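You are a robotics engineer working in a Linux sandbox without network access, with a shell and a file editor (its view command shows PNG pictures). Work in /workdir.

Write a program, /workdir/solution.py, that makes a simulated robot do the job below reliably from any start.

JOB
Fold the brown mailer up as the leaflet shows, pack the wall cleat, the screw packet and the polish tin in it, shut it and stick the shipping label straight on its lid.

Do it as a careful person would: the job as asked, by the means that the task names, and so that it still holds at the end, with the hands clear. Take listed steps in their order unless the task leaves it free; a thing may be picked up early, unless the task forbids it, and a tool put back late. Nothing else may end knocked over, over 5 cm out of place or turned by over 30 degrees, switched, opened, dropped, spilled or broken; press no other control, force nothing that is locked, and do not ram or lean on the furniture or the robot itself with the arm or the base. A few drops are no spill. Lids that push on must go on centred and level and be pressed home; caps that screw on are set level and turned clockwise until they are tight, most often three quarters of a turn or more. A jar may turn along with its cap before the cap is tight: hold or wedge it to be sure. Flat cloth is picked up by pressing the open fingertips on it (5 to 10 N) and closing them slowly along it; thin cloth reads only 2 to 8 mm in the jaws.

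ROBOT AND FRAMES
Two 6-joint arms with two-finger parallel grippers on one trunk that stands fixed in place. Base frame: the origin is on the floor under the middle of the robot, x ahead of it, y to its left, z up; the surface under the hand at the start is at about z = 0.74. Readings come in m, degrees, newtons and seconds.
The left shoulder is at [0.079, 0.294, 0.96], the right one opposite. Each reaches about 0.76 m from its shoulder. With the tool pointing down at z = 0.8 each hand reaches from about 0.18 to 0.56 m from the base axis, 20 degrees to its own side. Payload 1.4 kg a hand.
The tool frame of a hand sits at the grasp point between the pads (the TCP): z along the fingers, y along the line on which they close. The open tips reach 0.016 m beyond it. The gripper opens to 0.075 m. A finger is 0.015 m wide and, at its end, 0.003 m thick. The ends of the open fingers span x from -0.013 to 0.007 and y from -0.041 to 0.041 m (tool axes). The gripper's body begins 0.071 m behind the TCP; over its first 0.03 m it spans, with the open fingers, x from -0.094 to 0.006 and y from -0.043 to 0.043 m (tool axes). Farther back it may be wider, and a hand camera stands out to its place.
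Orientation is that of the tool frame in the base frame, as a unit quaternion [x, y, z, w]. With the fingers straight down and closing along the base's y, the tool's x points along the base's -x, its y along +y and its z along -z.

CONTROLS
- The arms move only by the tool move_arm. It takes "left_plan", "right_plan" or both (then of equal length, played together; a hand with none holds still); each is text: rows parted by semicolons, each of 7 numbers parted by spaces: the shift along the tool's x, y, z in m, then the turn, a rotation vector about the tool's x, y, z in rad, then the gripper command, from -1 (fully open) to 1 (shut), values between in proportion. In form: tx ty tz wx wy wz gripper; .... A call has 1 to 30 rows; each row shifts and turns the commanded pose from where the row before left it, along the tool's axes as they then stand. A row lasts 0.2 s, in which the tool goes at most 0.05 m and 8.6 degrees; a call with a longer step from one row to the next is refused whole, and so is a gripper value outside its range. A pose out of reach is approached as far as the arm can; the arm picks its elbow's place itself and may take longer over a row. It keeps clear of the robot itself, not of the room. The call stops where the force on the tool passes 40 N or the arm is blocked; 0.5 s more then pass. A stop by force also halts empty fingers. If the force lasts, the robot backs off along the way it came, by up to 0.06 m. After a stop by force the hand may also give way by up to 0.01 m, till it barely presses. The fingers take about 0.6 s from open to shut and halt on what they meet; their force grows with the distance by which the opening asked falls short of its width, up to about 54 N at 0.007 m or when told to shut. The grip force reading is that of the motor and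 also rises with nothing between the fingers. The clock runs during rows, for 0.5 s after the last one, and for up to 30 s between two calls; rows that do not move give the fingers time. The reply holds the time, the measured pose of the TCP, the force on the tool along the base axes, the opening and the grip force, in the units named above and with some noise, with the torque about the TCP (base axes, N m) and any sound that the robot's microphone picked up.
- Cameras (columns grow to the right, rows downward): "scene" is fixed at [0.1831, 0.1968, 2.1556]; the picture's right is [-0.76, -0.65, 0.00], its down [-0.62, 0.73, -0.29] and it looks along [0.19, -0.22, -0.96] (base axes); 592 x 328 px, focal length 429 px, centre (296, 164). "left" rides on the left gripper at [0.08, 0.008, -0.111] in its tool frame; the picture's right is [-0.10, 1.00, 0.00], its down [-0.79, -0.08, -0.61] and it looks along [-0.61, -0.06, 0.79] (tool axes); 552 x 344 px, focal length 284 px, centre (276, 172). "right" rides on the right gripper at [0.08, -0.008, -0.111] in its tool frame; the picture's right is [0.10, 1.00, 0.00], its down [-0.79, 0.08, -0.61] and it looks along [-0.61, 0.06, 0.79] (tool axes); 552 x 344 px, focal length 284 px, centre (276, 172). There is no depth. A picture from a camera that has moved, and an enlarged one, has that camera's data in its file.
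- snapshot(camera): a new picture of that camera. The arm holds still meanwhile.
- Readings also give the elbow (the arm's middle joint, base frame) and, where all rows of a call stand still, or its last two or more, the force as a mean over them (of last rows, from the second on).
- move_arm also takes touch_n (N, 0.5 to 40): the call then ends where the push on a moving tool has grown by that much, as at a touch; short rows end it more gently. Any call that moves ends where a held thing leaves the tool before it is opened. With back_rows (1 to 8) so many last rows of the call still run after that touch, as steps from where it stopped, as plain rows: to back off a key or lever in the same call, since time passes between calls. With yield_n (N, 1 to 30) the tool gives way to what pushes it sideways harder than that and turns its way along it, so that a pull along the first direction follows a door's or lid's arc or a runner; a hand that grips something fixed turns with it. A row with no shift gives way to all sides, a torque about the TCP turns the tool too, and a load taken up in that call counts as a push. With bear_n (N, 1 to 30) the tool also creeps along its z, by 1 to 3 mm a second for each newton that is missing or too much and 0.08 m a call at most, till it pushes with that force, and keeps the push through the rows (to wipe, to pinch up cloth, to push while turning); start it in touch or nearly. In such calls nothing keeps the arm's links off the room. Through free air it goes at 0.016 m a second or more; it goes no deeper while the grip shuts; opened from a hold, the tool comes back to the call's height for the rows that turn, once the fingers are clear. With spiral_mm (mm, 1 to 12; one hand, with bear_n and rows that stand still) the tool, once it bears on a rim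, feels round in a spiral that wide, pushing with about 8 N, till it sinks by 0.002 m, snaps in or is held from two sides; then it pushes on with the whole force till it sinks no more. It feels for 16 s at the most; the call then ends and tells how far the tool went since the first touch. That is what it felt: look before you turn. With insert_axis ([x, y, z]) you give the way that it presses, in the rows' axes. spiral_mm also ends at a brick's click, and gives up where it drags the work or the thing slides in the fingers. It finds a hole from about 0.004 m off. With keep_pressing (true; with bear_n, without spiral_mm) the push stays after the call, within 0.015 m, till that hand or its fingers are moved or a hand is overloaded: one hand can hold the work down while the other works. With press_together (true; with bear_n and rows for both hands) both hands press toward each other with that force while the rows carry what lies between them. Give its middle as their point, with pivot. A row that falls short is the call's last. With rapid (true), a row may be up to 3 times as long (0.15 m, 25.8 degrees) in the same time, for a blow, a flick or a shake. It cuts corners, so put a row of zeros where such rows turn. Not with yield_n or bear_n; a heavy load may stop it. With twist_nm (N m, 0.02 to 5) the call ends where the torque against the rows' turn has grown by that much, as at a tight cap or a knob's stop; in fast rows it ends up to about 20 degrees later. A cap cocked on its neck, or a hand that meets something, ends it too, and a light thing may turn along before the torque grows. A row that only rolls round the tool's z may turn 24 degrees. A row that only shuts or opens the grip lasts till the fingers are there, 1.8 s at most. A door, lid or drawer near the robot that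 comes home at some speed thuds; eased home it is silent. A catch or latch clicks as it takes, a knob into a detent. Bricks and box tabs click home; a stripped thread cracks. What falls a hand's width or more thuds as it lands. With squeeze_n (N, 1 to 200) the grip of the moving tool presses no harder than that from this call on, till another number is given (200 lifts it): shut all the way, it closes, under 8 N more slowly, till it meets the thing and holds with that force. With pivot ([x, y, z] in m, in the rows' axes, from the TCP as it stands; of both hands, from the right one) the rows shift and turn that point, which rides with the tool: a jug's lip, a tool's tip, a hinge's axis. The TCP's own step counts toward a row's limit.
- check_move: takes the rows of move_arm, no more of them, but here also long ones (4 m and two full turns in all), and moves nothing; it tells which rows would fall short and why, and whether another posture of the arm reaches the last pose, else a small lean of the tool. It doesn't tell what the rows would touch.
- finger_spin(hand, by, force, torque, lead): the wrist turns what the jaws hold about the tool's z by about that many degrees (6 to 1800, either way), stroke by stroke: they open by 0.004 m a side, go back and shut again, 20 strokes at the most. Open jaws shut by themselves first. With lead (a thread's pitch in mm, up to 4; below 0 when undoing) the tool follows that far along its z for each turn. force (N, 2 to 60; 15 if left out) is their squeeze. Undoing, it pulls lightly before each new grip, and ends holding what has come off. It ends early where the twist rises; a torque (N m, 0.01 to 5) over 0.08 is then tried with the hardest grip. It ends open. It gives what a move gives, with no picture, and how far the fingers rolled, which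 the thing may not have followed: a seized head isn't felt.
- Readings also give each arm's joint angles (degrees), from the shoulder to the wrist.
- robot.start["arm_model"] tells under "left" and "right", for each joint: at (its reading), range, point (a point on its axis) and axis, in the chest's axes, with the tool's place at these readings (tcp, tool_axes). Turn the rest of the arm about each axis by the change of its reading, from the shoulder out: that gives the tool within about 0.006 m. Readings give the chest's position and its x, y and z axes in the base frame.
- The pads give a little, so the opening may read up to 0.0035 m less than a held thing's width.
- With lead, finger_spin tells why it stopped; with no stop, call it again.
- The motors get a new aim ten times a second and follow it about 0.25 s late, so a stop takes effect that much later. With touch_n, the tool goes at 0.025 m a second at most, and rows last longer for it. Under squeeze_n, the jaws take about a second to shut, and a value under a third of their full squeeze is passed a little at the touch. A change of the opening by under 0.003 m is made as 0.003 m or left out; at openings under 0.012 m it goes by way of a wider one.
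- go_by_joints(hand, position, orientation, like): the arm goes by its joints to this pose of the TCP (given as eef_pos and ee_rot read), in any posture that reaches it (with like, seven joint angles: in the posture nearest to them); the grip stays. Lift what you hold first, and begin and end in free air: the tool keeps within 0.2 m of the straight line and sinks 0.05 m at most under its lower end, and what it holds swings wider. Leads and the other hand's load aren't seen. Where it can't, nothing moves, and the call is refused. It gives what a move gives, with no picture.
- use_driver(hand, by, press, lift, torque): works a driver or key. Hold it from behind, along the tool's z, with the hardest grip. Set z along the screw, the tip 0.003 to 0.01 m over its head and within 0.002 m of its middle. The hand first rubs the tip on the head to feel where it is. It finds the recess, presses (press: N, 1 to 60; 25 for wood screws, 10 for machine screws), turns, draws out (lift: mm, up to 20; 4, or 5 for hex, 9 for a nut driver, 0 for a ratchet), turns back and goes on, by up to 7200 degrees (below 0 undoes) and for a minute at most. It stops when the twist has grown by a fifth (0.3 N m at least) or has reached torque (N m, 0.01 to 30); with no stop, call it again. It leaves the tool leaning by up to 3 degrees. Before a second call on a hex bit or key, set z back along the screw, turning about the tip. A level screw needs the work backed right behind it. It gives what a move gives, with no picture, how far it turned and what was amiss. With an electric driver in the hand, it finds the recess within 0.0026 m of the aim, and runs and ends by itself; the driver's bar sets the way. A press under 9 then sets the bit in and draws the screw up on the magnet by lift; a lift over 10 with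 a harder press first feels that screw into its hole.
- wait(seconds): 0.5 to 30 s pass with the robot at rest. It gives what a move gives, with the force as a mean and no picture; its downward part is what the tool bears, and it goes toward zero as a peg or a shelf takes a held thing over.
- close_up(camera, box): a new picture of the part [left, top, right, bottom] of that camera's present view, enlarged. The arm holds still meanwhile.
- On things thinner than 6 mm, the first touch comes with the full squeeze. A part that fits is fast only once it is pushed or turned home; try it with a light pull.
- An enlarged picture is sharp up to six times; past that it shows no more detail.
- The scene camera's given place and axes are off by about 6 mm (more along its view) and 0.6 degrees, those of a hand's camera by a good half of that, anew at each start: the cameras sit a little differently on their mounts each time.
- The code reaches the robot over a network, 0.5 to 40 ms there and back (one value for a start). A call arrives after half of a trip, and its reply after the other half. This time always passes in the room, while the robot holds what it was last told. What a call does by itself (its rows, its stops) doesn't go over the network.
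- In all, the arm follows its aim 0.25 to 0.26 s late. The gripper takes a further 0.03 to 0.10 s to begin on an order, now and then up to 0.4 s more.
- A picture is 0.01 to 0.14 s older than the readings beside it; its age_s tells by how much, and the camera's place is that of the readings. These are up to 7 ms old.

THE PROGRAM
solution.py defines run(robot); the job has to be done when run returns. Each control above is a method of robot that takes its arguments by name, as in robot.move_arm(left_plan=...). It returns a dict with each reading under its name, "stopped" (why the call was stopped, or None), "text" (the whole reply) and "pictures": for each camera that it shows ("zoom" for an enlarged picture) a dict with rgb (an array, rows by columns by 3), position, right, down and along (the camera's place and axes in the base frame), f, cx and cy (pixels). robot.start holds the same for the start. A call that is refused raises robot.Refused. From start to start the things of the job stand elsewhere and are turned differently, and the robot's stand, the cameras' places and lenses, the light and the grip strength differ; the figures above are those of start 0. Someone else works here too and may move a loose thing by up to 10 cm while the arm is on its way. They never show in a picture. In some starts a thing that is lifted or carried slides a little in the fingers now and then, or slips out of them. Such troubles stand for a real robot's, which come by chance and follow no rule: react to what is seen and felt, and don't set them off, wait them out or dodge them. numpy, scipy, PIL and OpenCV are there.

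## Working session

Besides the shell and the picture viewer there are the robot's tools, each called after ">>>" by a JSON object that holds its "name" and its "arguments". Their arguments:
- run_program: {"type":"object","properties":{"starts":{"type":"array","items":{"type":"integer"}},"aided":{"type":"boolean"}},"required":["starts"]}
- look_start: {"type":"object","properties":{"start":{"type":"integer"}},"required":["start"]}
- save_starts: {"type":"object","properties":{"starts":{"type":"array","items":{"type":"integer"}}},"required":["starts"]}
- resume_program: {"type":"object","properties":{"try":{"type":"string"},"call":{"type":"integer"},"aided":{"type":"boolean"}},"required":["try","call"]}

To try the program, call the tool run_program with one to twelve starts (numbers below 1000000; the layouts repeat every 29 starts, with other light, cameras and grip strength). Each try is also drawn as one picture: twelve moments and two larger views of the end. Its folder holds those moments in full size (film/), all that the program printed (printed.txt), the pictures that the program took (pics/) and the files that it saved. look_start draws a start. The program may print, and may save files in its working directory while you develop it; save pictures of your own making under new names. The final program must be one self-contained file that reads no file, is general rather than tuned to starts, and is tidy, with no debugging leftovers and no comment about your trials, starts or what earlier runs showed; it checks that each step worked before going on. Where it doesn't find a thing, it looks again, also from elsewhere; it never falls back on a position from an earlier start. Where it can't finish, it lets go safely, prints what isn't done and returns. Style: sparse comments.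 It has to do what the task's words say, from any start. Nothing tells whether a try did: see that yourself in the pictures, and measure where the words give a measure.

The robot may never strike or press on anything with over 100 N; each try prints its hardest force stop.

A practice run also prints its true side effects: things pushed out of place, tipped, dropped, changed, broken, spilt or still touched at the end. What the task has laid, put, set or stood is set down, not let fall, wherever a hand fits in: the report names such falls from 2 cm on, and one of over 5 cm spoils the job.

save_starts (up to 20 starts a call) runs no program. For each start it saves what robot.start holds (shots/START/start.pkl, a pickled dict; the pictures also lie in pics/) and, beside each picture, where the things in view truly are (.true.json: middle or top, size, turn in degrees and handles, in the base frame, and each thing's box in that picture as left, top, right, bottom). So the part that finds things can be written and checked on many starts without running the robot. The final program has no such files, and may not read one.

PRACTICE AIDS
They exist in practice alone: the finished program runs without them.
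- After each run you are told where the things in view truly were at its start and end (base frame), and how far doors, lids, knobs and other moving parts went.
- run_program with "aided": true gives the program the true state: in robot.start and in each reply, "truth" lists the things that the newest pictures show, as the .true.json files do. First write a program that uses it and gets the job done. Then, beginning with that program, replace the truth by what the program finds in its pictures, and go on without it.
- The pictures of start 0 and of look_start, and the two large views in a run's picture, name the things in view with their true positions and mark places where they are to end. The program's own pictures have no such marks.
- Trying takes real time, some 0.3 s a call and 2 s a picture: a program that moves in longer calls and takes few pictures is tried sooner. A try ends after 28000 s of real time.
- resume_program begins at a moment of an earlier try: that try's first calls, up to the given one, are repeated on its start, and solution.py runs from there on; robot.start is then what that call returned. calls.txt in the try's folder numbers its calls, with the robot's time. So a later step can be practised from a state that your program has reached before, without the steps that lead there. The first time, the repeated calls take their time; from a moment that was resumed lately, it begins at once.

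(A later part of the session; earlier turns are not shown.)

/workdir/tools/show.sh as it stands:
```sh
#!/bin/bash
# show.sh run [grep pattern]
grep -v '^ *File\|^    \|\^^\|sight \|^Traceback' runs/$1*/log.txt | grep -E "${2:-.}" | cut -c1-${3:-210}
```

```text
truly, parts that move: brown mailer tuck flap turns from 90 (shut) to 0 (open) degrees: -0 at the start, -1.1 to 0.3 on the way, -1.1 at the end; brown mailer lid turns from 90 (shut) to 0 (open) degrees: 0 at the start, -3.9 to 0.2 on the way, -1.4 at the end; brown mailer right lid wing turns from 90 (shut) to 0 (open) degrees: 0 at the start, 0 to 0.1 on the way, 0.1 at the end; brown mailer back wall turns from 90 (shut) to 0 (open) degrees: -0 at the start, -0.1 to 92 on the way, 89.7 at the end; brown mailer left lid wing turns from 90 (shut) to 0 (open) degrees: 0 at the start, 0 to 0.2 on the way, 0.1 at the end; brown mailer right back ear turns from 90 (shut) to 0 (open) degrees: 0 at the start, 0 to 172 on the way, 89.6 at the end; brown mailer left back ear turns from 90 (shut) to 0 (open) degrees: 0 at the start, 0 to 172 on the way, 89.6 at the end; brown mailer right outer wall turns from 90 (shut) to 0 (open) degrees: 0 at the start, 0 to 90.4 on the way, 89.6 at the end
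FAILED pack 574 Trouble('the polish tin does not get into the box')

start 359: the program ran to its end; ended at 982 s after 553 calls; force stops 0; side effects: none; picture: runs/095_start359/film.png
truly, at the start (base frame, m): brown mailer middle [0.49, -0.072, 0.741], turned 62.0 degrees; wall cleat middle [0.38, 0.352, 0.748], turned 88.0 degrees; brown mailer inside top [0.486, -0.071, 0.743], turned 62.0 degrees; screw packet middle [0.516, 0.238, 0.748], turned -106.0 degrees; polish tin middle [0.411, 0.249, 0.748], turned 123.0 degrees; shipping label middle [0.428, -0.39, 0.815], turned -64.0 degrees; brown mailer left back ear middle [0.342, -0.141, 0.741], turned to 0.0 degrees (shut 90.0, open 0.0); brown mailer left lid wing middle [0.259, -0.084, 0.741], turned to 0.0 degrees (shut 90.0, open 0.0); brown mailer back wall middle [0.401, -0.026, 0.741], turned to -0.0 degrees (shut 90.0, open 0.0); brown mailer lid middle [0.314, 0.02, 0.741], turned to -0.0 degrees (shut 90.0, open 0.0); brown mailer left outer wall middle [0.426, -0.195, 0.741], turned to 0.0 degrees (shut 90.0, open 0.0); brown mailer left wall top middle [0.408, -0.228, 0.741], turned to 0.0 degrees (shut 90.0, open 0.0); brown mailer left inner wall middle [0.391, -0.261, 0.741], turned to 0.0 degrees (shut 90.0, open 0.0); brown mailer right lid wing middle [0.368, 0.125, 0.741], turned to 0.0 degrees (shut 90.0, open 0.0); brown mailer tuck flap middle [0.23, 0.064, 0.741], turned to -0.0 degrees (shut 90.0, open 0.0); brown mailer left front ear middle [0.517, -0.233, 0.741], turned to -0.0 degrees (shut 90.0, open 0.0)
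truly, at the end (base frame, m): brown mailer middle [0.435, 0.003, 0.741], turned -50.0 degrees; shipping label middle [0.452, -0.008, 0.811], turned -49.0 degrees; label feeder middle [0.458, -0.375, 0.777], turned -64.0 degrees; brown mailer left wall top middle [0.371, 0.079, 0.811], turned to 81.1 degrees (shut 90.0, open 0.0); brown mailer left outer wall middle [0.369, 0.082, 0.776], turned to 89.7 degrees (shut 90.0, open 0.0); brown mailer left inner wall middle [0.373, 0.077, 0.778], turned to 98.2 degrees (shut 90.0, open 0.0); brown mailer left lid wing middle [0.377, 0.072, 0.783], turned to 92.4 degrees (shut 90.0, open 0.0); brown mailer left front ear middle [0.343, 0.056, 0.775], turned to 89.6 degrees (shut 90.0, open 0.0); brown mailer front wall middle [0.385, -0.04, 0.776], turned to 89.4 degrees (shut 90.0, open 0.0); brown mailer tuck flap middle [0.387, -0.038, 0.776], turned to 89.1 degrees (shut 90.0, open 0.0); brown mailer right wall top middle [0.499, -0.074, 0.811], turned to 81.1 degrees (shut 90.0, open 0.0); brown mailer right lid wing middle [0.494, -0.067, 0.783], turned to 91.9 degrees (shut 90.0, open 0.0); brown mailer right outer wall middle [0.502, -0.077, 0.776], turned to 89.7 degrees (shut 90.0, open 0.0); brown mailer right inner wall middle [0.497, -0.071, 0.778], turned to 98.2 degrees (shut 90.0, open 0.0); brown mailer lid middle [0.436, 0.003, 0.809], turned to 90.6 degrees (shut 90.0, open 0.0); brown mailer back wall middle [0.485, 0.044, 0.776], turned to 90.9 degrees (shut 90.0, open 0.0)
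truly, parts that move: brown mailer left back ear turns from 90 (shut) to 0 (open) degrees: 0 at the start, 0 to 172 on the way, 89.6 at the end; brown mailer left lid wing turns from 90 (shut) to 0 (open) degrees: 0 at the start, 0 to 172 on the way, 92.4 at the end; brown mailer back wall turns from 90 (shut) to 0 (open) degrees: -0 at the start, -0 to 92 on the way, 90.9 at the end; brown mailer lid turns from 90 (shut) to 0 (open) degrees: -0 at the start, -50.3 to 91.5 on the way, 90.6 at the end; brown mailer left outer wall turns from 90 (shut) to 0 (open) degrees: 0 at the start, 0 to 90.4 on the way, 89.7 at the end; brown mailer left wall top turns from 90 (shut) to 0 (open) degrees: 0 at the start, 0 to 99 on the way, 81.1 at the end; brown mailer left inner wall turns from 90 (shut) to 0 (open) degrees: 0 at the start, 0 to 111 on the way, 98.2 at the end; brown mailer right lid wing turns from 90 (shut) to 0 (open) degrees: 0 at the start, 0 to 172 on the way, 91.9 at the end
DONE 553

start 372: the program ran to its end; ended at 891 s after 508 calls; force stops 0; side effects: none; picture: runs/095_start372/film.png
truly, at the start (base frame, m): brown mailer middle [0.387, -0.068, 0.741], turned -69.0 degrees; wall cleat middle [0.297, 0.239, 0.748], turned -107.0 degrees; brown mailer inside top [0.39, -0.067, 0.743], turned -69.0 degrees; screw packet middle [0.584, 0.215, 0.748], turned -124.0 degrees; polish tin middle [0.441, 0.295, 0.748], turned 49.0 degrees; shipping label middle [0.387, -0.387, 0.815], turned -110.0 degrees; brown mailer left inner wall middle [0.312, 0.132, 0.741], turned to 0.0 degrees (shut 90.0, open 0.0); brown mailer left wall top middle [0.325, 0.097, 0.741], turned to 0.0 degrees (shut 90.0, open 0.0); brown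 mailer left outer wall middle [0.338, 0.061, 0.741], turned to 0.0 degrees (shut 90.0, open 0.0); brown mailer left front ear middle [0.249, 0.018, 0.741], turned to -0.0 degrees (shut 90.0, open 0.0); brown mailer left back ear middle [0.433, 0.088, 0.741], turned to 0.0 degrees (shut 90.0, open 0.0); brown mailer front wall middle [0.293, -0.103, 0.741], turned to 0.0 degrees (shut 90.0, open 0.0); brown mailer right front ear middle [0.34, -0.224, 0.741], turned to -0.0 degrees (shut 90.0, open 0.0); brown mailer right outer wall middle [0.435, -0.197, 0.741], turned to 0.0 degrees (shut 90.0, open 0.0); brown mailer left lid wing middle [0.532, 0.113, 0.741], turned to 0.0 degrees (shut 90.0, open 0.0); brown mailer right wall top middle [0.449, -0.233, 0.741], turned to 0.0 degrees (shut 90.0, open 0.0)
truly, at the end (base frame, m): shipping label middle [0.366, -0.023, 0.81], turned -85.0 degrees; label feeder middle [0.418, -0.399, 0.777], turned -110.0 degrees; brown mailer left wall top middle [0.361, 0.099, 0.811], turned to 80.3 degrees (shut 90.0, open 0.0); brown mailer right wall top middle [0.375, -0.101, 0.811], turned to 80.0 degrees (shut 90.0, open 0.0); brown mailer right front ear middle [0.338, -0.103, 0.775], turned to 89.6 degrees (shut 90.0, open 0.0); brown mailer left front ear middle [0.325, 0.096, 0.775], turned to 89.6 degrees (shut 90.0, open 0.0); brown mailer left outer wall middle [0.361, 0.102, 0.776], turned to 89.7 degrees (shut 90.0, open 0.0); brown mailer left inner wall middle [0.362, 0.095, 0.778], turned to 99.0 degrees (shut 90.0, open 0.0); brown mailer right outer wall middle [0.375, -0.104, 0.776], turned to 89.7 degrees (shut 90.0, open 0.0); brown mailer left lid wing middle [0.362, 0.09, 0.782], turned to 91.9 degrees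 (shut 90.0, open 0.0); brown mailer right inner wall middle [0.374, -0.097, 0.778], turned to 99.3 degrees (shut 90.0, open 0.0); brown mailer right lid wing middle [0.374, -0.092, 0.782], turned to 92.0 degrees (shut 90.0, open 0.0); fence lock lever middle [0.59, 0.51, 0.935], turned to -0.0 degrees (shut 0.0, open 75.0); brown mailer lid middle [0.368, -0.001, 0.808], turned to 90.9 degrees (shut 90.0, open 0.0); brown mailer front wall middle [0.302, -0.005, 0.776], turned to 89.3 degrees (shut 90.0, open 0.0); brown mailer tuck flap middle [0.305, -0.005, 0.775], turned to 88.7 degrees (shut 90.0, open 0.0)
truly, parts that move: brown mailer left inner wall turns from 90 (shut) to 0 (open) degrees: 0 at the start, 0 to 110.3 on the way, 99 at the end; brown mailer left wall top turns from 90 (shut) to 0 (open) degrees: 0 at the start, 0 to 98 on the way, 80.3 at the end; brown mailer left outer wall turns from 90 (shut) to 0 (open) degrees: 0 at the start, -0.3 to 90.4 on the way, 89.7 at the end; brown mailer left front ear turns from 90 (shut) to 0 (open) degrees: -0 at the start, -29.4 to 172 on the way, 89.6 at the end; brown mailer left back ear turns from 90 (shut) to 0 (open) degrees: 0 at the start, 0 to 172 on the way, 89.6 at the end; brown mailer front wall turns from 90 (shut) to 0 (open) degrees: 0 at the start, 0 to 147.5 on the way, 89.3 at the end; brown mailer right front ear turns from 90 (shut) to 0 (open) degrees: -0 at the start, -29.4 to 172 on the way, 89.6 at the end; brown mailer right outer wall turns from 90 (shut) to 0 (open) degrees: 0 at the start, 0 to 90.4 on the way, 89.7 at the end
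DONE 508

start 374: the program ran to its end; ended at 971 s after 540 calls; force stops 0; side effects: none; picture: runs/095_start374/film.png
truly, at the start (base frame, m): brown mailer middle [0.359, 0.016, 0.741], turned -86.0 degrees; wall cleat middle [0.365, 0.353, 0.748], turned -171.0 degrees; brown mailer inside top [0.362, 0.017, 0.743], turned -86.0 degrees; screw packet middle [0.623, 0.243, 0.748], turned -5.0 degrees; polish tin middle [0.714, 0.242, 0.748], turned -8.0 degrees; shipping label middle [0.333, -0.376, 0.815], turned -88.0 degrees; brown mailer right outer wall middle [0.367, -0.121, 0.741], turned to 0.0 degrees (shut 90.0, open 0.0); brown mailer right front ear middle [0.268, -0.119, 0.741], turned to -0.0 degrees (shut 90.0, open 0.0); brown mailer right wall top middle [0.369, -0.159, 0.741], turned to 0.0 degrees (shut 90.0, open 0.0); brown mailer right inner wall middle [0.372, -0.196, 0.741], turned to 0.0 degrees (shut 90.0, open 0.0); brown mailer front wall middle [0.259, 0.01, 0.741], turned to 0.0 degrees (shut 90.0, open 0.0); brown mailer right back ear middle [0.465, -0.107, 0.741], turned to 0.0 degrees (shut 90.0, open 0.0); brown mailer back wall middle [0.458, 0.022, 0.741], turned to -0.0 degrees (shut 90.0, open 0.0); brown mailer left front ear middle [0.252, 0.139, 0.741], turned to -0.0 degrees (shut 90.0, open 0.0); brown mailer left wall top middle [0.348, 0.192, 0.741], turned to 0.0 degrees (shut 90.0, open 0.0); brown mailer left outer wall middle [0.35, 0.154, 0.741], turned to 0.0 degrees (shut 90.0, open 0.0)
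truly, at the end (base frame, m): shipping label middle [0.372, -0.025, 0.81], turned -84.0 degrees; label feeder middle [0.366, -0.375, 0.777], turned -88.0 degrees; brown mailer left wall top middle [0.365, 0.097, 0.811], turned to 80.6 degrees (shut 90.0, open 0.0); brown mailer right wall top middle [0.381, -0.103, 0.811], turned to 80.1 degrees (shut 90.0, open 0.0); brown mailer right front ear middle [0.345, -0.106, 0.775], turned to 89.6 degrees (shut 90.0, open 0.0); brown mailer left outer wall middle [0.365, 0.1, 0.776], turned to 89.7 degrees (shut 90.0, open 0.0); brown mailer right outer wall middle [0.381, -0.106, 0.776], turned to 89.7 degrees (shut 90.0, open 0.0); brown mailer left inner wall middle [0.366, 0.093, 0.778], turned to 98.7 degrees (shut 90.0, open 0.0); brown mailer left lid wing middle [0.366, 0.087, 0.782], turned to 92.7 degrees (shut 90.0, open 0.0); brown mailer right inner wall middle [0.381, -0.099, 0.778], turned to 99.2 degrees (shut 90.0, open 0.0); brown mailer right lid wing middle [0.381, -0.094, 0.782], turned to 92.4 degrees (shut 90.0, open 0.0); brown mailer lid middle [0.373, -0.003, 0.808], turned to 91.0 degrees (shut 90.0, open 0.0); brown mailer front wall middle [0.307, -0.008, 0.776], turned to 89.3 degrees (shut 90.0, open 0.0); brown mailer tuck flap middle [0.31, -0.008, 0.775], turned to 88.7 degrees (shut 90.0, open 0.0); brown mailer back wall middle [0.438, 0.002, 0.776], turned to 91.0 degrees (shut 90.0, open 0.0); fence lock lever middle [0.64, 0.56, 0.935], turned to -0.0 degrees (shut 0.0, open 75.0)
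truly, parts that move: brown mailer right outer wall turns from 90 (shut) to 0 (open) degrees: 0 at the start, -0.1 to 90.4 on the way, 89.7 at the end; brown mailer right front ear turns from 90 (shut) to 0 (open) degrees: -0 at the start, -19.6 to 172 on the way, 89.6 at the end; brown mailer right wall top turns from 90 (shut) to 0 (open) degrees: 0 at the start, -0.3 to 98.2 on the way, 80.1 at the end; brown mailer right inner wall turns from 90 (shut) to 0 (open) degrees: 0 at the start, 0 to 109.9 on the way, 99.2 at the end; brown mailer front wall turns from 90 (shut) to 0 (open) degrees: 0 at the start, 0 to 143.6 on the way, 89.3 at the end; brown mailer right back ear turns from 90 (shut) to 0 (open) degrees: 0 at the start, 0 to 172 on the way, 89.6 at the end; brown mailer back wall turns from 90 (shut) to 0 (open) degrees: -0 at the start, -0 to 92.1 on the way, 91 at the end; brown mailer left front ear turns from 90 (shut) to 0 (open) degrees: -0 at the start, -19.6 to 172 on the way, 89.6 at the end
DONE 540

start 348: the program ran to its end; ended at 896 s after 522 calls; force stops 0; side effects: none; picture: runs/095_start348/film.png
truly, at the start (base frame, m): brown mailer middle [0.421, -0.071, 0.741], turned -73.0 degrees; wall cleat middle [0.398, 0.234, 0.748], turned -96.0 degrees; brown mailer inside top [0.425, -0.07, 0.743], turned -73.0 degrees; screw packet middle [0.592, 0.203, 0.748], turned -143.0 degrees; polish tin middle [0.391, 0.313, 0.748], turned -163.0 degrees; shipping label middle [0.534, -0.397, 0.815], turned -81.0 degrees; brown mailer front wall middle [0.325, -0.099, 0.741], turned to 0.0 degrees (shut 90.0, open 0.0); brown mailer left inner wall middle [0.36, 0.133, 0.741], turned to 0.0 degrees (shut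 90.0, open 0.0); brown mailer left wall top middle [0.371, 0.098, 0.741], turned to 0.0 degrees (shut 90.0, open 0.0); brown mailer left outer wall middle [0.381, 0.061, 0.741], turned to 0.0 degrees (shut 90.0, open 0.0); brown mailer left front ear middle [0.289, 0.025, 0.741], turned to -0.0 degrees (shut 90.0, open 0.0); brown mailer right front ear middle [0.364, -0.223, 0.741], turned to -0.0 degrees (shut 90.0, open 0.0); brown mailer left back ear middle [0.478, 0.081, 0.741], turned to 0.0 degrees (shut 90.0, open 0.0); brown mailer right outer wall middle [0.461, -0.203, 0.741], turned to 0.0 degrees (shut 90.0, open 0.0); brown mailer right wall top middle [0.471, -0.239, 0.741], turned to 0.0 degrees (shut 90.0, open 0.0); brown mailer back wall middle [0.517, -0.042, 0.741], turned to -0.0 degrees (shut 90.0, open 0.0)
truly, at the end (base frame, m): shipping label middle [0.388, -0.02, 0.81], turned -86.0 degrees; brown mailer left wall top middle [0.382, 0.1, 0.811], turned to 81.0 degrees (shut 90.0, open 0.0); brown mailer right wall top middle [0.39, -0.1, 0.811], turned to 80.9 degrees (shut 90.0, open 0.0); brown mailer right front ear middle [0.354, -0.101, 0.775], turned to 89.6 degrees (shut 90.0, open 0.0); brown mailer left front ear middle [0.346, 0.099, 0.775], turned to 89.6 degrees (shut 90.0, open 0.0); brown mailer left outer wall middle [0.382, 0.104, 0.776], turned to 89.7 degrees (shut 90.0, open 0.0); brown mailer right outer wall middle [0.39, -0.103, 0.776], turned to 89.7 degrees (shut 90.0, open 0.0); brown mailer left inner wall middle [0.382, 0.097, 0.778], turned to 98.3 degrees (shut 90.0, open 0.0); brown mailer left lid wing middle [0.383, 0.091, 0.783], turned to 92.7 degrees (shut 90.0, open 0.0); brown mailer right inner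 wall middle [0.39, -0.096, 0.778], turned to 98.4 degrees (shut 90.0, open 0.0); brown mailer right lid wing middle [0.39, -0.091, 0.783], turned to 91.9 degrees (shut 90.0, open 0.0); label feeder middle [0.567, -0.392, 0.777], turned -81.0 degrees; brown mailer front wall middle [0.32, -0.002, 0.776], turned to 89.3 degrees (shut 90.0, open 0.0); brown mailer tuck flap middle [0.323, -0.002, 0.776], turned to 89.0 degrees (shut 90.0, open 0.0); brown mailer lid middle [0.387, 0.0, 0.809], turned to 90.6 degrees (shut 90.0, open 0.0); brown mailer back wall middle [0.451, 0.003, 0.776], turned to 91.0 degrees (shut 90.0, open 0.0)
truly, parts that move: brown mailer front wall turns from 90 (shut) to 0 (open) degrees: 0 at the start, -0.1 to 143.7 on the way, 89.3 at the end; brown mailer left inner wall turns from 90 (shut) to 0 (open) degrees: 0 at the start, 0 to 109.6 on the way, 98.3 at the end; brown mailer left wall top turns from 90 (shut) to 0 (open) degrees: 0 at the start, -0.1 to 98.3 on the way, 81 at the end; brown mailer left outer wall turns from 90 (shut) to 0 (open) degrees: 0 at the start, -0.1 to 90.4 on the way, 89.7 at the end; brown mailer left front ear turns from 90 (shut) to 0 (open) degrees: -0 at the start, -20 to 172 on the way, 89.6 at the end; brown mailer right front ear turns from 90 (shut) to 0 (open) degrees: -0 at the start, -20 to 172 on the way, 89.6 at the end; brown mailer left back ear turns from 90 (shut) to 0 (open) degrees: 0 at the start, 0 to 172 on the way, 89.6 at the end; brown mailer right outer wall turns from 90 (shut) to 0 (open) degrees: 0 at the start, 0 to 90.4 on the way, 89.7 at the end
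DONE 522

start 350: the program ran to its end; ended at 90 s after 77 calls; force stops 6, the hardest at 60 N; side effects: wall cleat was let fall 3 cm into its place; picture: runs/095_start350/film.png
truly, at the start (base frame, m): brown mailer middle [0.412, -0.055, 0.741], turned -107.0 degrees; wall cleat middle [0.42, 0.284, 0.748], turned 93.0 degrees; brown mailer inside top [0.416, -0.056, 0.743], turned -107.0 degrees; screw packet middle [0.62, 0.156, 0.748], turned -73.0 degrees; polish tin middle [0.552, 0.318, 0.748], turned -98.0 degrees; shipping label middle [0.49, -0.423, 0.815], turned -54.0 degrees; brown mailer front wall middle [0.317, -0.026, 0.741], turned to 0.0 degrees (shut 90.0, open 0.0); brown mailer right front ear middle [0.28, -0.15, 0.741], turned to -0.0 degrees (shut 90.0, open 0.0); brown mailer right outer wall middle [0.372, -0.187, 0.741], turned to 0.0 degrees (shut 90.0, open 0.0); brown mailer left front ear middle [0.355, 0.098, 0.741], turned to -0.0 degrees (shut 90.0, open 0.0); brown mailer right wall top middle [0.361, -0.223, 0.741], turned to 0.0 degrees (shut 90.0, open 0.0); brown mailer left inner wall middle [0.474, 0.149, 0.741], turned to 0.0 degrees (shut 90.0, open 0.0); brown mailer left wall top middle [0.463, 0.113, 0.741], turned to 0.0 degrees (shut 90.0, open 0.0); brown mailer right inner wall middle [0.35, -0.259, 0.741], turned to 0.0 degrees (shut 90.0, open 0.0); brown mailer left outer wall middle [0.452, 0.077, 0.741], turned to 0.0 degrees (shut 90.0, open 0.0); brown mailer back wall middle [0.508, -0.084, 0.741], turned to -0.0 degrees (shut 90.0, open 0.0)
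truly, at the end (base frame, m): brown mailer middle [0.412, -0.055, 0.741], turned -107.0 degrees; wall cleat middle [0.344, 0.399, 0.748], turned 88.0 degrees; brown mailer inside top [0.416, -0.056, 0.743], turned -107.0 degrees; screw packet middle [0.62, 0.156, 0.748], turned -73.0 degrees; polish tin middle [0.552, 0.318, 0.748], turned -98.0 degrees; shipping label middle [0.49, -0.423, 0.815], turned -54.0 degrees; brown mailer right inner wall middle [0.35, -0.259, 0.741], turned to 0.0 degrees (shut 90.0, open 0.0); brown mailer right wall top middle [0.361, -0.223, 0.741], turned to 0.0 degrees (shut 90.0, open 0.0); brown mailer left inner wall middle [0.474, 0.149, 0.741], turned to 0.0 degrees (shut 90.0, open 0.0); brown mailer right outer wall middle [0.372, -0.187, 0.741], turned to 0.0 degrees (shut 90.0, open 0.0); brown mailer right front ear middle [0.28, -0.15, 0.741], turned to -0.0 degrees (shut 90.0, open 0.0); brown mailer left front ear middle [0.355, 0.098, 0.741], turned to -0.0 degrees (shut 90.0, open 0.0); brown mailer left wall top middle [0.463, 0.113, 0.741], turned to 0.0 degrees (shut 90.0, open 0.0); brown mailer right back ear middle [0.469, -0.208, 0.741], turned to 0.0 degrees (shut 90.0, open 0.0); label feeder middle [0.517, -0.404, 0.777], turned -54.0 degrees; brown mailer left outer wall middle [0.452, 0.077, 0.741], turned to 0.0 degrees (shut 90.0, open 0.0)
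truly, parts that move: brown mailer front wall turns from 90 (shut) to 0 (open) degrees: 0 at the start, 0 to 0 on the way, 0 at the end; brown mailer right front ear turns from 90 (shut) to 0 (open) degrees: -0 at the start, -0 to -0 on the way, -0 at the end; brown mailer right outer wall turns from 90 (shut) to 0 (open) degrees: 0 at the start, 0 to 0 on the way, 0 at the end; brown mailer left front ear turns from 90 (shut) to 0 (open) degrees: -0 at the start, -0 to -0 on the way, -0 at the end; brown mailer right wall top turns from 90 (shut) to 0 (open) degrees: 0 at the start, 0 to 0 on the way, 0 at the end; brown mailer left inner wall turns from 90 (shut) to 0 (open) degrees: 0 at the start, 0 to 0 on the way, 0 at the end; brown mailer left wall top turns from 90 (shut) to 0 (open) degrees: 0 at the start, 0 to 0 on the way, 0 at the end; brown mailer right inner wall turns from 90 (shut) to 0 (open) degrees: 0 at the start, 0 to 0 on the way, 0 at the end
FAILED lay_out 74 Trouble('stopped in row 3 (left hand): the force on the tool passed its limit at 40 N (the readings are from after the stop); the commanded pose is now the measured one')

start 357: the program ran to its end; ended at 858 s after 486 calls; force stops 0; side effects: none; picture: runs/095_start357/film.png
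truly, at the start (base frame, m): brown mailer middle [0.383, -0.011, 0.741], turned -97.0 degrees; wall cleat middle [0.36, 0.33, 0.748], turned -104.0 degrees; brown mailer inside top [0.387, -0.012, 0.743], turned -97.0 degrees; screw packet middle [0.615, 0.357, 0.748], turned 31.0 degrees; polish tin middle [0.493, 0.355, 0.748], turned -54.0 degrees; shipping label middle [0.331, -0.395, 0.815], turned -73.0 degrees; label feeder middle [0.362, -0.385, 0.777], turned -73.0 degrees; brown mailer right inner wall middle [0.357, -0.223, 0.741], turned to 0.0 degrees (shut 90.0, open 0.0); brown mailer right wall top middle [0.361, -0.186, 0.741], turned to 0.0 degrees (shut 90.0, open 0.0); brown mailer right outer wall middle [0.366, -0.148, 0.741], turned to 0.0 degrees (shut 90.0, open 0.0); brown mailer right front ear middle [0.269, -0.127, 0.741], turned to -0.0 degrees (shut 90.0, open 0.0); brown mailer right back ear middle [0.465, -0.152, 0.741], turned to 0.0 degrees (shut 90.0, open 0.0); fence lock lever middle [0.64, 0.56, 0.935], turned to -0.0 degrees (shut 0.0, open 75.0); brown mailer left inner wall middle [0.409, 0.2, 0.741], turned to 0.0 degrees (shut 90.0, open 0.0)
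truly, at the end (base frame, m): shipping label middle [0.389, -0.023, 0.81], turned -86.0 degrees; label feeder middle [0.362, -0.385, 0.777], turned -73.0 degrees; brown mailer left wall top middle [0.38, 0.099, 0.811], turned to 82.1 degrees (shut 90.0, open 0.0); brown mailer right wall top middle [0.394, -0.101, 0.811], turned to 81.4 degrees (shut 90.0, open 0.0); brown mailer left front ear middle [0.344, 0.096, 0.775], turned to 89.6 degrees (shut 90.0, open 0.0); brown mailer left outer wall middle [0.38, 0.102, 0.776], turned to 89.7 degrees (shut 90.0, open 0.0); brown mailer left inner wall middle [0.38, 0.095, 0.777], turned to 97.2 degrees (shut 90.0, open 0.0); brown mailer left lid wing middle [0.381, 0.09, 0.782], turned to 91.6 degrees (shut 90.0, open 0.0); brown mailer right outer wall middle [0.394, -0.105, 0.776], turned to 89.7 degrees (shut 90.0, open 0.0); brown mailer right inner wall middle [0.394, -0.098, 0.778], turned to 97.9 degrees (shut 90.0, open 0.0); brown mailer right lid wing middle [0.394, -0.092, 0.782], turned to 93.1 degrees (shut 90.0, open 0.0); brown mailer front wall middle [0.321, -0.006, 0.776], turned to 89.4 degrees (shut 90.0, open 0.0); brown mailer lid middle [0.388, -0.001, 0.808], turned to 91.1 degrees (shut 90.0, open 0.0); brown mailer tuck flap middle [0.324, -0.006, 0.775], turned to 88.6 degrees (shut 90.0, open 0.0); brown mailer back wall middle [0.452, 0.003, 0.776], turned to 91.0 degrees (shut 90.0, open 0.0); fence lock lever middle [0.64, 0.56, 0.935], turned to -0.0 degrees (shut 0.0, open 75.0)
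truly, parts that move: brown mailer right inner wall turns from 90 (shut) to 0 (open) degrees: 0 at the start, 0 to 107 on the way, 97.9 at the end; brown mailer right wall top turns from 90 (shut) to 0 (open) degrees: 0 at the start, -0.2 to 98.2 on the way, 81.4 at the end; brown mailer right outer wall turns from 90 (shut) to 0 (open) degrees: 0 at the start, 0 to 90.4 on the way, 89.7 at the end; brown mailer right front ear turns from 90 (shut) to 0 (open) degrees: -0 at the start, -28.1 to 172 on the way, 89.6 at the end; brown mailer right back ear turns from 90 (shut) to 0 (open) degrees: 0 at the start, 0 to 172 on the way, 89.6 at the end; fence lock lever turns from 0 (shut) to 75 (open) degrees: -0 at the start, -0 to -0 on the way, -0 at the end; brown mailer left inner wall turns from 90 (shut) to 0 (open) degrees: 0 at the start, 0 to 109.5 on the way, 97.2 at the end; brown mailer left front ear turns from 90 (shut) to 0 (open) degrees: -0 at the start, -28.1 to 172 on the way, 89.6 at the end
DONE 486

start 368: the program ran to its end; ended at 1137 s after 651 calls; force stops 5, the hardest at 40 N; side effects: none; picture: runs/095_start368/film.png
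truly, at the start (base frame, m): brown mailer middle [0.321, -0.055, 0.741], turned -95.0 degrees; wall cleat middle [0.297, 0.3, 0.748], turned -31.0 degrees; brown mailer inside top [0.325, -0.056, 0.743], turned -95.0 degrees; screw packet middle [0.604, 0.186, 0.748], turned -148.0 degrees; polish tin middle [0.421, 0.269, 0.748], turned 176.0 degrees; shipping label middle [0.31, -0.445, 0.815], turned -61.0 degrees; brown mailer front wall middle [0.221, -0.047, 0.741], turned to 0.0 degrees (shut 90.0, open 0.0); brown mailer right front ear middle [0.211, -0.176, 0.741], turned to -0.0 degrees (shut 90.0, open 0.0); brown mailer right outer wall middle [0.309, -0.193, 0.741], turned to 0.0 degrees (shut 90.0, open 0.0); brown mailer right wall top middle [0.305, -0.231, 0.741], turned to 0.0 degrees (shut 90.0, open 0.0); brown mailer right inner wall middle [0.302, -0.268, 0.741], turned to 0.0 degrees (shut 90.0, open 0.0); brown mailer back wall middle [0.421, -0.064, 0.741], turned to -0.0 degrees (shut 90.0, open 0.0); brown mailer right back ear middle [0.408, -0.193, 0.741], turned to 0.0 degrees (shut 90.0, open 0.0); brown mailer left front ear middle [0.234, 0.082, 0.741], turned to -0.0 degrees (shut 90.0, open 0.0); brown mailer left outer wall middle [0.333, 0.082, 0.741], turned to 0.0 degrees (shut 90.0, open 0.0); fence lock lever middle [0.59, 0.51, 0.935], turned to -0.0 degrees (shut 0.0, open 75.0)
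truly, at the end (base frame, m): brown mailer middle [0.433, 0.002, 0.741], turned -50.0 degrees; shipping label middle [0.448, -0.014, 0.81], turned -51.0 degrees; label feeder middle [0.339, -0.429, 0.777], turned -61.0 degrees; brown mailer left wall top middle [0.37, 0.079, 0.811], turned to 80.1 degrees (shut 90.0, open 0.0); brown mailer left outer wall middle [0.368, 0.082, 0.776], turned to 89.7 degrees (shut 90.0, open 0.0); brown mailer left lid wing middle [0.376, 0.072, 0.782], turned to 92.4 degrees (shut 90.0, open 0.0); brown mailer right front ear middle [0.469, -0.098, 0.775], turned to 89.6 degrees (shut 90.0, open 0.0); brown mailer front wall middle [0.383, -0.04, 0.776], turned to 89.4 degrees (shut 90.0, open 0.0); brown mailer tuck flap middle [0.385, -0.038, 0.775], turned to 88.6 degrees (shut 90.0, open 0.0); brown mailer right wall top middle [0.497, -0.075, 0.811], turned to 80.5 degrees (shut 90.0, open 0.0); fence lock lever middle [0.59, 0.51, 0.935], turned to -0.0 degrees (shut 0.0, open 75.0); brown mailer right lid wing middle [0.491, -0.068, 0.782], turned to 92.4 degrees (shut 90.0, open 0.0); brown mailer right outer wall middle [0.499, -0.078, 0.776], turned to 89.7 degrees (shut 90.0, open 0.0); brown mailer right inner wall middle [0.495, -0.072, 0.778], turned to 98.9 degrees (shut 90.0, open 0.0); brown mailer lid middle [0.434, 0.002, 0.808], turned to 91.1 degrees (shut 90.0, open 0.0); brown mailer back wall middle [0.483, 0.043, 0.776], turned to 91.0 degrees (shut 90.0, open 0.0)
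truly, parts that move: brown mailer front wall turns from 90 (shut) to 0 (open) degrees: 0 at the start, 0 to 150.8 on the way, 89.4 at the end; brown mailer right front ear turns from 90 (shut) to 0 (open) degrees: -0 at the start, -43.7 to 172 on the way, 89.6 at the end; brown mailer right outer wall turns from 90 (shut) to 0 (open) degrees: 0 at the start, -0.1 to 90.4 on the way, 89.7 at the end; brown mailer right wall top turns from 90 (shut) to 0 (open) degrees: 0 at the start, -0.3 to 98.1 on the way, 80.5 at the end; brown mailer right inner wall turns from 90 (shut) to 0 (open) degrees: 0 at the start, 0 to 109.8 on the way, 98.9 at the end; brown mailer back wall turns from 90 (shut) to 0 (open) degrees: -0 at the start, -0 to 92 on the way, 91 at the end; brown mailer right back ear turns from 90 (shut) to 0 (open) degrees: 0 at the start, 0 to 172 on the way, 89.6 at the end; brown mailer left front ear turns from 90 (shut) to 0 (open) degrees: -0 at the start, -43.7 to 172 on the way, 89.6 at the end
DONE 651

start 373: the program ran to its end; ended at 924 s after 525 calls; force stops 0; side effects: none; picture: runs/095_start373/film.png
truly, at the start (base frame, m): brown mailer middle [0.318, -0.039, 0.741], turned -90.0 degrees; wall cleat middle [0.315, 0.283, 0.748], turned -87.0 degrees; brown mailer inside top [0.322, -0.039, 0.743], turned -90.0 degrees; screw packet middle [0.588, 0.171, 0.748], turned -44.0 degrees; polish tin middle [0.448, 0.265, 0.748], turned -99.0 degrees; shipping label middle [0.281, -0.387, 0.815], turned -102.0 degrees; brown mailer right outer wall middle [0.317, -0.177, 0.741], turned to 0.0 degrees (shut 90.0, open 0.0); brown mailer right wall top middle [0.317, -0.214, 0.741], turned to 0.0 degrees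 (shut 90.0, open 0.0); brown mailer right front ear middle [0.219, -0.168, 0.741], turned to -0.0 degrees (shut 90.0, open 0.0); brown mailer left wall top middle [0.319, 0.137, 0.741], turned to 0.0 degrees (shut 90.0, open 0.0); brown mailer left inner wall middle [0.319, 0.175, 0.741], turned to 0.0 degrees (shut 90.0, open 0.0); brown mailer right back ear middle [0.416, -0.169, 0.741], turned to 0.0 degrees (shut 90.0, open 0.0); brown mailer left outer wall middle [0.319, 0.099, 0.741], turned to 0.0 degrees (shut 90.0, open 0.0); brown mailer front wall middle [0.218, -0.038, 0.741], turned to 0.0 degrees (shut 90.0, open 0.0); brown mailer right inner wall middle [0.317, -0.252, 0.741], turned to 0.0 degrees (shut 90.0, open 0.0); brown mailer back wall middle [0.418, -0.039, 0.741], turned to -0.0 degrees (shut 90.0, open 0.0)
truly, at the end (base frame, m): brown mailer middle [0.369, 0.002, 0.741], turned -87.0 degrees; shipping label middle [0.37, -0.019, 0.81], turned -87.0 degrees; label feeder middle [0.313, -0.394, 0.777], turned -102.0 degrees; brown mailer left wall top middle [0.364, 0.102, 0.811], turned to 80.4 degrees (shut 90.0, open 0.0); brown mailer right wall top middle [0.374, -0.098, 0.811], turned to 80.3 degrees (shut 90.0, open 0.0); brown mailer left outer wall middle [0.364, 0.105, 0.776], turned to 89.7 degrees (shut 90.0, open 0.0); brown mailer right outer wall middle [0.374, -0.102, 0.776], turned to 89.7 degrees (shut 90.0, open 0.0); brown mailer left inner wall middle [0.364, 0.098, 0.778], turned to 98.9 degrees (shut 90.0, open 0.0); brown mailer left lid wing middle [0.365, 0.092, 0.782], turned to 92.7 degrees (shut 90.0, open 0.0); brown mailer right inner wall middle [0.374, -0.095, 0.778], turned to 99.0 degrees (shut 90.0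, open 0.0); brown mailer right lid wing middle [0.374, -0.089, 0.782], turned to 92.7 degrees (shut 90.0, open 0.0); brown mailer lid middle [0.37, 0.002, 0.808], turned to 90.9 degrees (shut 90.0, open 0.0); fence lock lever middle [0.59, 0.51, 0.935], turned to -0.0 degrees (shut 0.0, open 75.0); brown mailer front wall middle [0.303, -0.002, 0.776], turned to 89.3 degrees (shut 90.0, open 0.0); brown mailer tuck flap middle [0.306, -0.002, 0.775], turned to 88.7 degrees (shut 90.0, open 0.0); brown mailer back wall middle [0.434, 0.005, 0.776], turned to 91.0 degrees (shut 90.0, open 0.0)
truly, parts that move: brown mailer right outer wall turns from 90 (shut) to 0 (open) degrees: 0 at the start, 0 to 90.4 on the way, 89.7 at the end; brown mailer right wall top turns from 90 (shut) to 0 (open) degrees: 0 at the start, 0 to 98 on the way, 80.3 at the end; brown mailer right front ear turns from 90 (shut) to 0 (open) degrees: -0 at the start, -28.3 to 172 on the way, 89.6 at the end; brown mailer left wall top turns from 90 (shut) to 0 (open) degrees: 0 at the start, -0.2 to 98 on the way, 80.4 at the end; brown mailer left inner wall turns from 90 (shut) to 0 (open) degrees: 0 at the start, 0 to 110.2 on the way, 98.9 at the end; brown mailer right back ear turns from 90 (shut) to 0 (open) degrees: 0 at the start, 0 to 172 on the way, 89.6 at the end; brown mailer left outer wall turns from 90 (shut) to 0 (open) degrees: 0 at the start, -0.1 to 90.4 on the way, 89.7 at the end; brown mailer front wall turns from 90 (shut) to 0 (open) degrees: 0 at the start, 0 to 147.3 on the way, 89.3 at the end
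DONE 525

start 376: the program ran to its end; ended at 896 s after 498 calls; force stops 0; side effects: none; picture: runs/095_start376/film.png
truly, at the start (base frame, m): brown mailer middle [0.382, 0.006, 0.741], turned -74.0 degrees; wall cleat middle [0.486, 0.312, 0.748], turned -18.0 degrees; brown mailer inside top [0.386, 0.007, 0.743], turned -74.0 degrees; screw packet middle [0.605, 0.293, 0.748], turned 67.0 degrees; polish tin middle [0.361, 0.346, 0.748], turned 170.0 degrees; shipping label middle [0.484, -0.352, 0.815], turned -58.0 degrees; brown mailer left inner wall middle [0.325, 0.212, 0.741], turned to 0.0 degrees (shut 90.0, open 0.0); brown mailer left wall top middle [0.335, 0.176, 0.741], turned to 0.0 degrees (shut 90.0, open 0.0); label feeder middle [0.512, -0.335, 0.777], turned -58.0 degrees; brown mailer left outer wall middle [0.345, 0.139, 0.741], turned to 0.0 degrees (shut 90.0, open 0.0); brown mailer left front ear middle [0.252, 0.104, 0.741], turned to -0.0 degrees (shut 90.0, open 0.0); brown mailer left back ear middle [0.442, 0.158, 0.741], turned to 0.0 degrees (shut 90.0, open 0.0); brown mailer right inner wall middle [0.439, -0.199, 0.741], turned to 0.0 degrees (shut 90.0, open 0.0); brown mailer right front ear middle [0.322, -0.145, 0.741], turned to -0.0 degrees (shut 90.0, open 0.0); brown mailer right wall top middle [0.429, -0.163, 0.741], turned to 0.0 degrees (shut 90.0, open 0.0); brown mailer left lid wing middle [0.542, 0.174, 0.741], turned to 0.0 degrees (shut 90.0, open 0.0)
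truly, at the end (base frame, m): brown mailer middle [0.432, 0.025, 0.741], turned -51.0 degrees; shipping label middle [0.448, 0.01, 0.81], turned -50.0 degrees; brown mailer left wall top middle [0.37, 0.103, 0.811], turned to 78.3 degrees (shut 90.0, open 0.0); brown mailer left outer wall middle [0.368, 0.105, 0.776], turned to 89.7 degrees (shut 90.0, open 0.0); brown mailer left inner wall middle [0.372, 0.1, 0.778], turned to 101.0 degrees (shut 90.0, open 0.0); brown mailer left lid wing middle [0.376, 0.096, 0.782], turned to 92.6 degrees (shut 90.0, open 0.0); label feeder middle [0.512, -0.335, 0.777], turned -58.0 degrees; brown mailer left front ear middle [0.341, 0.08, 0.775], turned to 89.6 degrees (shut 90.0, open 0.0); brown mailer lid middle [0.433, 0.025, 0.808], turned to 91.1 degrees (shut 90.0, open 0.0); brown mailer right front ear middle [0.467, -0.076, 0.775], turned to 89.6 degrees (shut 90.0, open 0.0); brown mailer front wall middle [0.381, -0.017, 0.776], turned to 89.4 degrees (shut 90.0, open 0.0); brown mailer back wall middle [0.483, 0.065, 0.776], turned to 91.0 degrees (shut 90.0, open 0.0); brown mailer tuck flap middle [0.383, -0.015, 0.775], turned to 88.6 degrees (shut 90.0, open 0.0); brown mailer right wall top middle [0.495, -0.053, 0.811], turned to 81.7 degrees (shut 90.0, open 0.0); brown mailer right lid wing middle [0.49, -0.046, 0.782], turned to 92.7 degrees (shut 90.0, open 0.0); brown mailer right outer wall middle [0.497, -0.056, 0.776], turned to 89.7 degrees (shut 90.0, open 0.0)
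truly, parts that move: brown mailer left inner wall turns from 90 (shut) to 0 (open) degrees: 0 at the start, 0 to 111.5 on the way, 101 at the end; brown mailer left wall top turns from 90 (shut) to 0 (open) degrees: 0 at the start, 0 to 84.9 on the way, 78.3 at the end; brown mailer left outer wall turns from 90 (shut) to 0 (open) degrees: 0 at the start, -0.5 to 90.4 on the way, 89.7 at the end; brown mailer left front ear turns from 90 (shut) to 0 (open) degrees: -0 at the start, -17.5 to 172 on the way, 89.6 at the end; brown mailer left back ear turns from 90 (shut) to 0 (open) degrees: 0 at the start, 0 to 172 on the way, 89.6 at the end; brown mailer right inner wall turns from 90 (shut) to 0 (open) degrees: 0 at the start, 0 to 109.2 on the way, 97.6 at the end; brown mailer right front ear turns from 90 (shut) to 0 (open) degrees: -0 at the start, -17.5 to 172 on the way, 89.6 at the end; brown mailer right wall top turns from 90 (shut) to 0 (open) degrees: 0 at the start, -0.2 to 98 on the way, 81.7 at the end
DONE 498
```

```bash
cd /workdir; tools/show.sh 095_start350 '.' 190 | tail -32; echo ------; tools/show.sh 095_start356 '.' 170 | sed -n '/CK 5/,$p' | head -90
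```

```text
[5] survey 0.90 412
[40] seen [411.8 -55.6] -107.2 0.91 | (412 -55 -107 0) 
[40] calib [8, 8] 0.68 [-0.2  0.2  0.1  0.6 -0.6 -2.3] [-0.2 -0.1  0.2 -0.3  1.   2.9] [ 0.8  0.3 -0.4] [-1.2 -0.3  0.7] [-2.1 -0.9 12.3  2.2 -4.8 -5.6]
[45] label 1.00 [ 491. -419.  815.] [ 485.7 -426.9  816.6] -54.7 [0.9 5.7] [0.49, -0.423, 0.815]
CK 1 46 t 55.9
[49]    cleat 0.92 [417.4 287.2] 92 | [420. 284. 748.] 93.0
[49]   packet 0.91 [621. 154.] 110 | [620. 156. 748.] -73.0
[49]   sh tin 0.84 [547.5 319.5] 88 | [552. 318. 748.] -98.0
[50] seen [411.9 -55.6] -107.2 0.91 | (412 -55 -107 0) 
[50] stage wall cleat [340. 422.]
[52]    cleat 0.94 [419.1 285. ] 92 | [420. 284. 748.] 93.0
[54]   lower 12 [-0.1 -0.4 13.2] [-2.   0.5  1.9] -0.02
[55]   lower 7 [ 0.7 -0.3  8.9] [-0.4  0.1  2.4] -0.08
[56]   lower 3 [ 0.8 -0.3  4.4] [-0.6 -0.2  2.1] -0.02
[60] low [ 1.   0.7 -3.3] [ 1.8 -0.4  5.3]
[61] held 43.2
  [64] STOPPED stopped in row 3 (left hand): the force on the tool passed its limit at 40 N (the readings are from after the stop); the commanded pose is now the measured one
  [65] STOPPED stopped in row 2 (left hand): the force on the tool passed its limit at 40 N (the readings are from after the stop); the commanded pose is now the measured one
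Looking again, as stopped in row 2 (left hand): the force on the tool passed its limit at 40 N (the readings are from after the stop); the commanded pose is now the measured one
  [67] STOPPED stopped in row 4 (left hand): the force on the tool passed its limit at 50 N (the readings are from after the stop); the commanded pose is now the measured one
  [69] STOPPED stopped in row 4 (left hand): the force on the tool passed its limit at 56 N (the readings are from after the stop); the commanded pose is now the measured one
  [71] STOPPED stopped in row 5 (left hand): the force on the tool passed its limit at 60 N (the readings are from after the stop); the commanded pose is now the measured one
  [74] STOPPED stopped in row 3 (left hand): the force on the tool passed its limit at 40 N (the readings are from after the stop); the commanded pose is now the measured one
<run_path>.Trouble: stopped in row 3 (left hand): the force on the tool passed its limit at 40 N (the readings are from after the stop); the commanded pose is now the measured one
(412 -55 -107 0) 
------
CK 5 320 t 533.3
[323]    cleat 0.91 [379.1 378.4] 90 | [383. 375. 748.] 91.0
[323]   packet 0.88 [575.5 263.4] 147 | [587. 258. 748.] -33.0
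[323]   sh tin 0.88 [499.6 342.4] 95 | [506. 339. 748.] 169.0
[325]    cleat 0.95 [380.2 379. ] 90 | [383. 375. 748.] 91.0
[328]   lower 12 [ 0.5 -0.2 13.4] [-0.1  0.3  2. ] 0.02
[329]   lower 7 [0.1 0.  7.6] [-1.4  0.2  2. ] 0.04
[330]   lower 3 [1.2 0.  4.1] [-0.5  0.5  2. ] 0.04
[334] low [-0.2 -0.7 -2.4] [-0.7  0.8  7. ]
[335] held 54.1
Looking again, as the wall cleat is not firmly in the fingers
[339] seen [373.5 -34.5] -71.6 0.51 lid=0 | (373 -35 -71 0) front=89 Lbe=90 Linner=99 Louter=90 Ltop=80 Rinner=98 Router=90 Rtop=82
[340] in box wall cleat 0.00
[343]    cleat 0.92 [379.2 377.7] 90 | [383. 375. 748.] 91.0
[343]   packet 0.88 [576.2 261.8] 147 | [587. 258. 748.] -33.0
[343]   sh tin 0.88 [500.4 341.4] 70 | [506. 339. 748.] 169.0
[345]    cleat 0.95 [380.1 378.8] 91 | [383. 375. 748.] 91.0
[348]   lower 12 [ 1.1 -0.7 12.8] [-0.3  0.3  2. ] 0.03
[349]   lower 7 [ 1.9 -0.8  7.1] [-0.8  0.5  2. ] 0.02
[350]   lower 3 [ 1.6 -1.1  3.6] [-0.   0.2  2.2] 0.00
[354] low [-0.8 -1.5 -2.8] [-3.8  0.6  7.7]
[355] held 57.0
Looking again, as the wall cleat is not firmly in the fingers
[359] seen [373.4 -34.6] -71.6 0.53 lid=0 | (373 -35 -71 0) front=89 Lbe=90 Linner=99 Louter=90 Ltop=80 Rinner=98 Router=90 Rtop=82
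[360] in box wall cleat 0.00
[363]    cleat 0.92 [379.3 377.9] 90 | [383. 375. 748.] 91.0
[363]   packet 0.88 [576.2 262.3] 147 | [587. 258. 748.] -33.0
[363]   sh tin 0.89 [500.3 341.4] 93 | [506. 339. 748.] 169.0
[365]    cleat 0.95 [380.6 378.7] 90 | [383. 375. 748.] 91.0
[368]   lower 12 [ 1.3 -0.4 12.5] [-0.8  0.1  2.1] 0.02
[369]   lower 7 [ 0.9 -0.7  7.5] [-0.1  0.4  1.7] 0.01
[370]   lower 3 [ 0.5 -1.4  3.2] [-0.3  0.3  1.8] 0.01
[374] low [ 0.4 -0.9 -2.6] [-3.4  0.1  7.3]
[375] held 57.0
Looking again, as the wall cleat is not firmly in the fingers
[379] seen [373.4 -34.6] -71.6 0.52 lid=0 | (373 -35 -71 0) front=89 Lbe=90 Linner=99 Louter=90 Ltop=80 Rinner=98 Router=90 Rtop=82
[380] in box wall cleat 0.00
[383]    cleat 0.92 [379.1 377.7] 90 | [383. 375. 748.] 91.0
[383]   packet 0.89 [575.9 262. ] 147 | [587. 258. 748.] -33.0
[383]   sh tin 0.88 [500.3 341.4] 93 | [506. 339. 748.] 169.0
[385]    cleat 0.95 [380.6 378.4] 90 | [383. 375. 748.] 91.0
[388]   lower 12 [ 1.3 -0.7 13.4] [ 0.  -0.3  1.9] 0.03
[389]   lower 7 [ 0.5 -0.7  8.4] [ 0.  -0.4  2. ] 0.02
[390]   lower 3 [ 1.2 -0.2  4.8] [-1.7 -0.9  1.8] -0.03
[394] low [-0.1 -0.5 -2.4] [-0.6  0.6  6.1]
[395] held 55.4
Looking again, as the wall cleat is not firmly in the fingers
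[399] seen [373.5 -34.5] -71.6 0.52 lid=0 | (373 -35 -71 0) front=89 Lbe=90 Linner=99 Louter=90 Ltop=80 Rinner=98 Router=90 Rtop=82
[400] in box wall cleat 0.00
[403]    cleat 0.92 [379.2 377.8] 90 | [383. 375. 748.] 91.0
[403]   packet 0.89 [576.1 262. ] 147 | [587. 258. 748.] -33.0
[403]   sh tin 0.89 [500.3 341.5] 89 | [506. 339. 748.] 169.0
[405]    cleat 0.95 [380.7 378.6] 90 | [383. 375. 748.] 91.0
[408]   lower 12 [ 1.2 -0.6 13.6] [-0.4 -0.1  1.9] 0.01
[409]   lower 7 [ 1.3 -0.9  8.6] [-0.3 -0.3  1.9] -0.03
[410]   lower 3 [ 0.9 -1.   4.8] [-0.4 -0.2  1.8] -0.03
[414] low [-0.5 -1.6 -2.5] [-1.2 -0.3  5.7]
[415] held 43.2
[422] down [-0.  35.4 15.8] [-1.5  1.9  1. ] [-0.1  2.1  1.9] 43.2
[427] seen [373.8 -34.6] -71.6 0.52 lid=0 | (373 -34 -71 0) front=89 Lbe=90 Linner=99 Louter=90 Ltop=80 Rinner=98 Router=90 Rtop=82
[428] in box wall cleat 1.06
[431]   packet 0.88 [576.1 265.3] 147 | [587. 258. 748.] -33.0
[431]   sh tin 0.88 [500.1 343.9] 89 | [506. 339. 748.] 169.0
[433]   packet 0.96 [586.6 257.4] 147 | [587. 258. 748.] -33.0
[436]   lower 12 [-0.8  0.3 12.9] [-0.7  0.1  1.6] 0.00
[437]   lower 7 [-0.6  0.3  8.2] [-2.9  0.1  1.6] 0.03
[438]   lower 3 [-0.8  0.1  4.2] [-7.7  1.3  1.4] 0.04
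[440] low [-1.2  0.7 -0.7] [-6.3 -0.1  6.4]
[441] held 47.4
[447] down [-44.3 -16.2   6.7] [-1.5  1.6  6.7] [-0.4  1.6 -1. ] 47.4
[452] seen [374.  -33.8] -70.5 0.52 lid=1 | (374 -34 -70 0) front=89 Lbe=90 Linner=99 Louter=90 Ltop=80 Rinner=98 Router=90 Rtop=82
[453] in box screw packet 0.94
[456]   sh tin 0.88 [499.8 344. ] 89 | [506. 339. 748.] 169.0
[458]   sh tin 0.92 [504.3 342.7] 68 | [506. 339. 748.] 169.0
[461]   lower 12 [ 1.7 -0.2 13.6] [-0.2  0.6  2.2] 0.05
[462]   lower 7 [ 1.7 -0.3  8.9] [-0.5  0.3  2.6] 0.01
[463]   lower 3 [ 1.  -0.9  4.4] [-1.   0.2  2.3] -0.00
[466] low [-0.8  0.2 -2.3] [1.9 0.3 5.6]
[467] held 50.9
[473] down [ 37.7 -25.2   6.8] [-2.5  2.2  5.3] [ 1.3  1.8 -0.9] 50.9
[478] seen [374.  -33.9] -70.5 0.55 lid=1 | (374 -34 -70 0) front=89 Lbe=90 Linner=99 Louter=90 Ltop=80 Rinner=98 Router=90 Rtop=82
[479] in box polish tin 0.01
[482]   sh tin 0 False | [364. -76. 751.] -157.0
[485]   sh tin 0.86 [362.4 -74.3] 178 | [364. -76. 751.] -157.0
[485] stage polish tin [180. 100.   0.]
[487]   sh tin 0.45 [368.6 -76.9] 98 | [364. -76. 751.] -157.0
[493] shove 2 [-0.5  0.8  3.7] [-1.1  1.8 13.4] 15
[494]   end [ 2.  -3.5  4.2] [-2.8 10.1 15.2]
[497] seen [374.1 -33.9] -70.5 0.55 lid=1 | (374 -34 -70 0) front=89 Lbe=90 Louter=90 Ltop=80 Rfe=90 Rinner=98 Router=90 Rtop=82
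[498] in box polish tin 0.01
```

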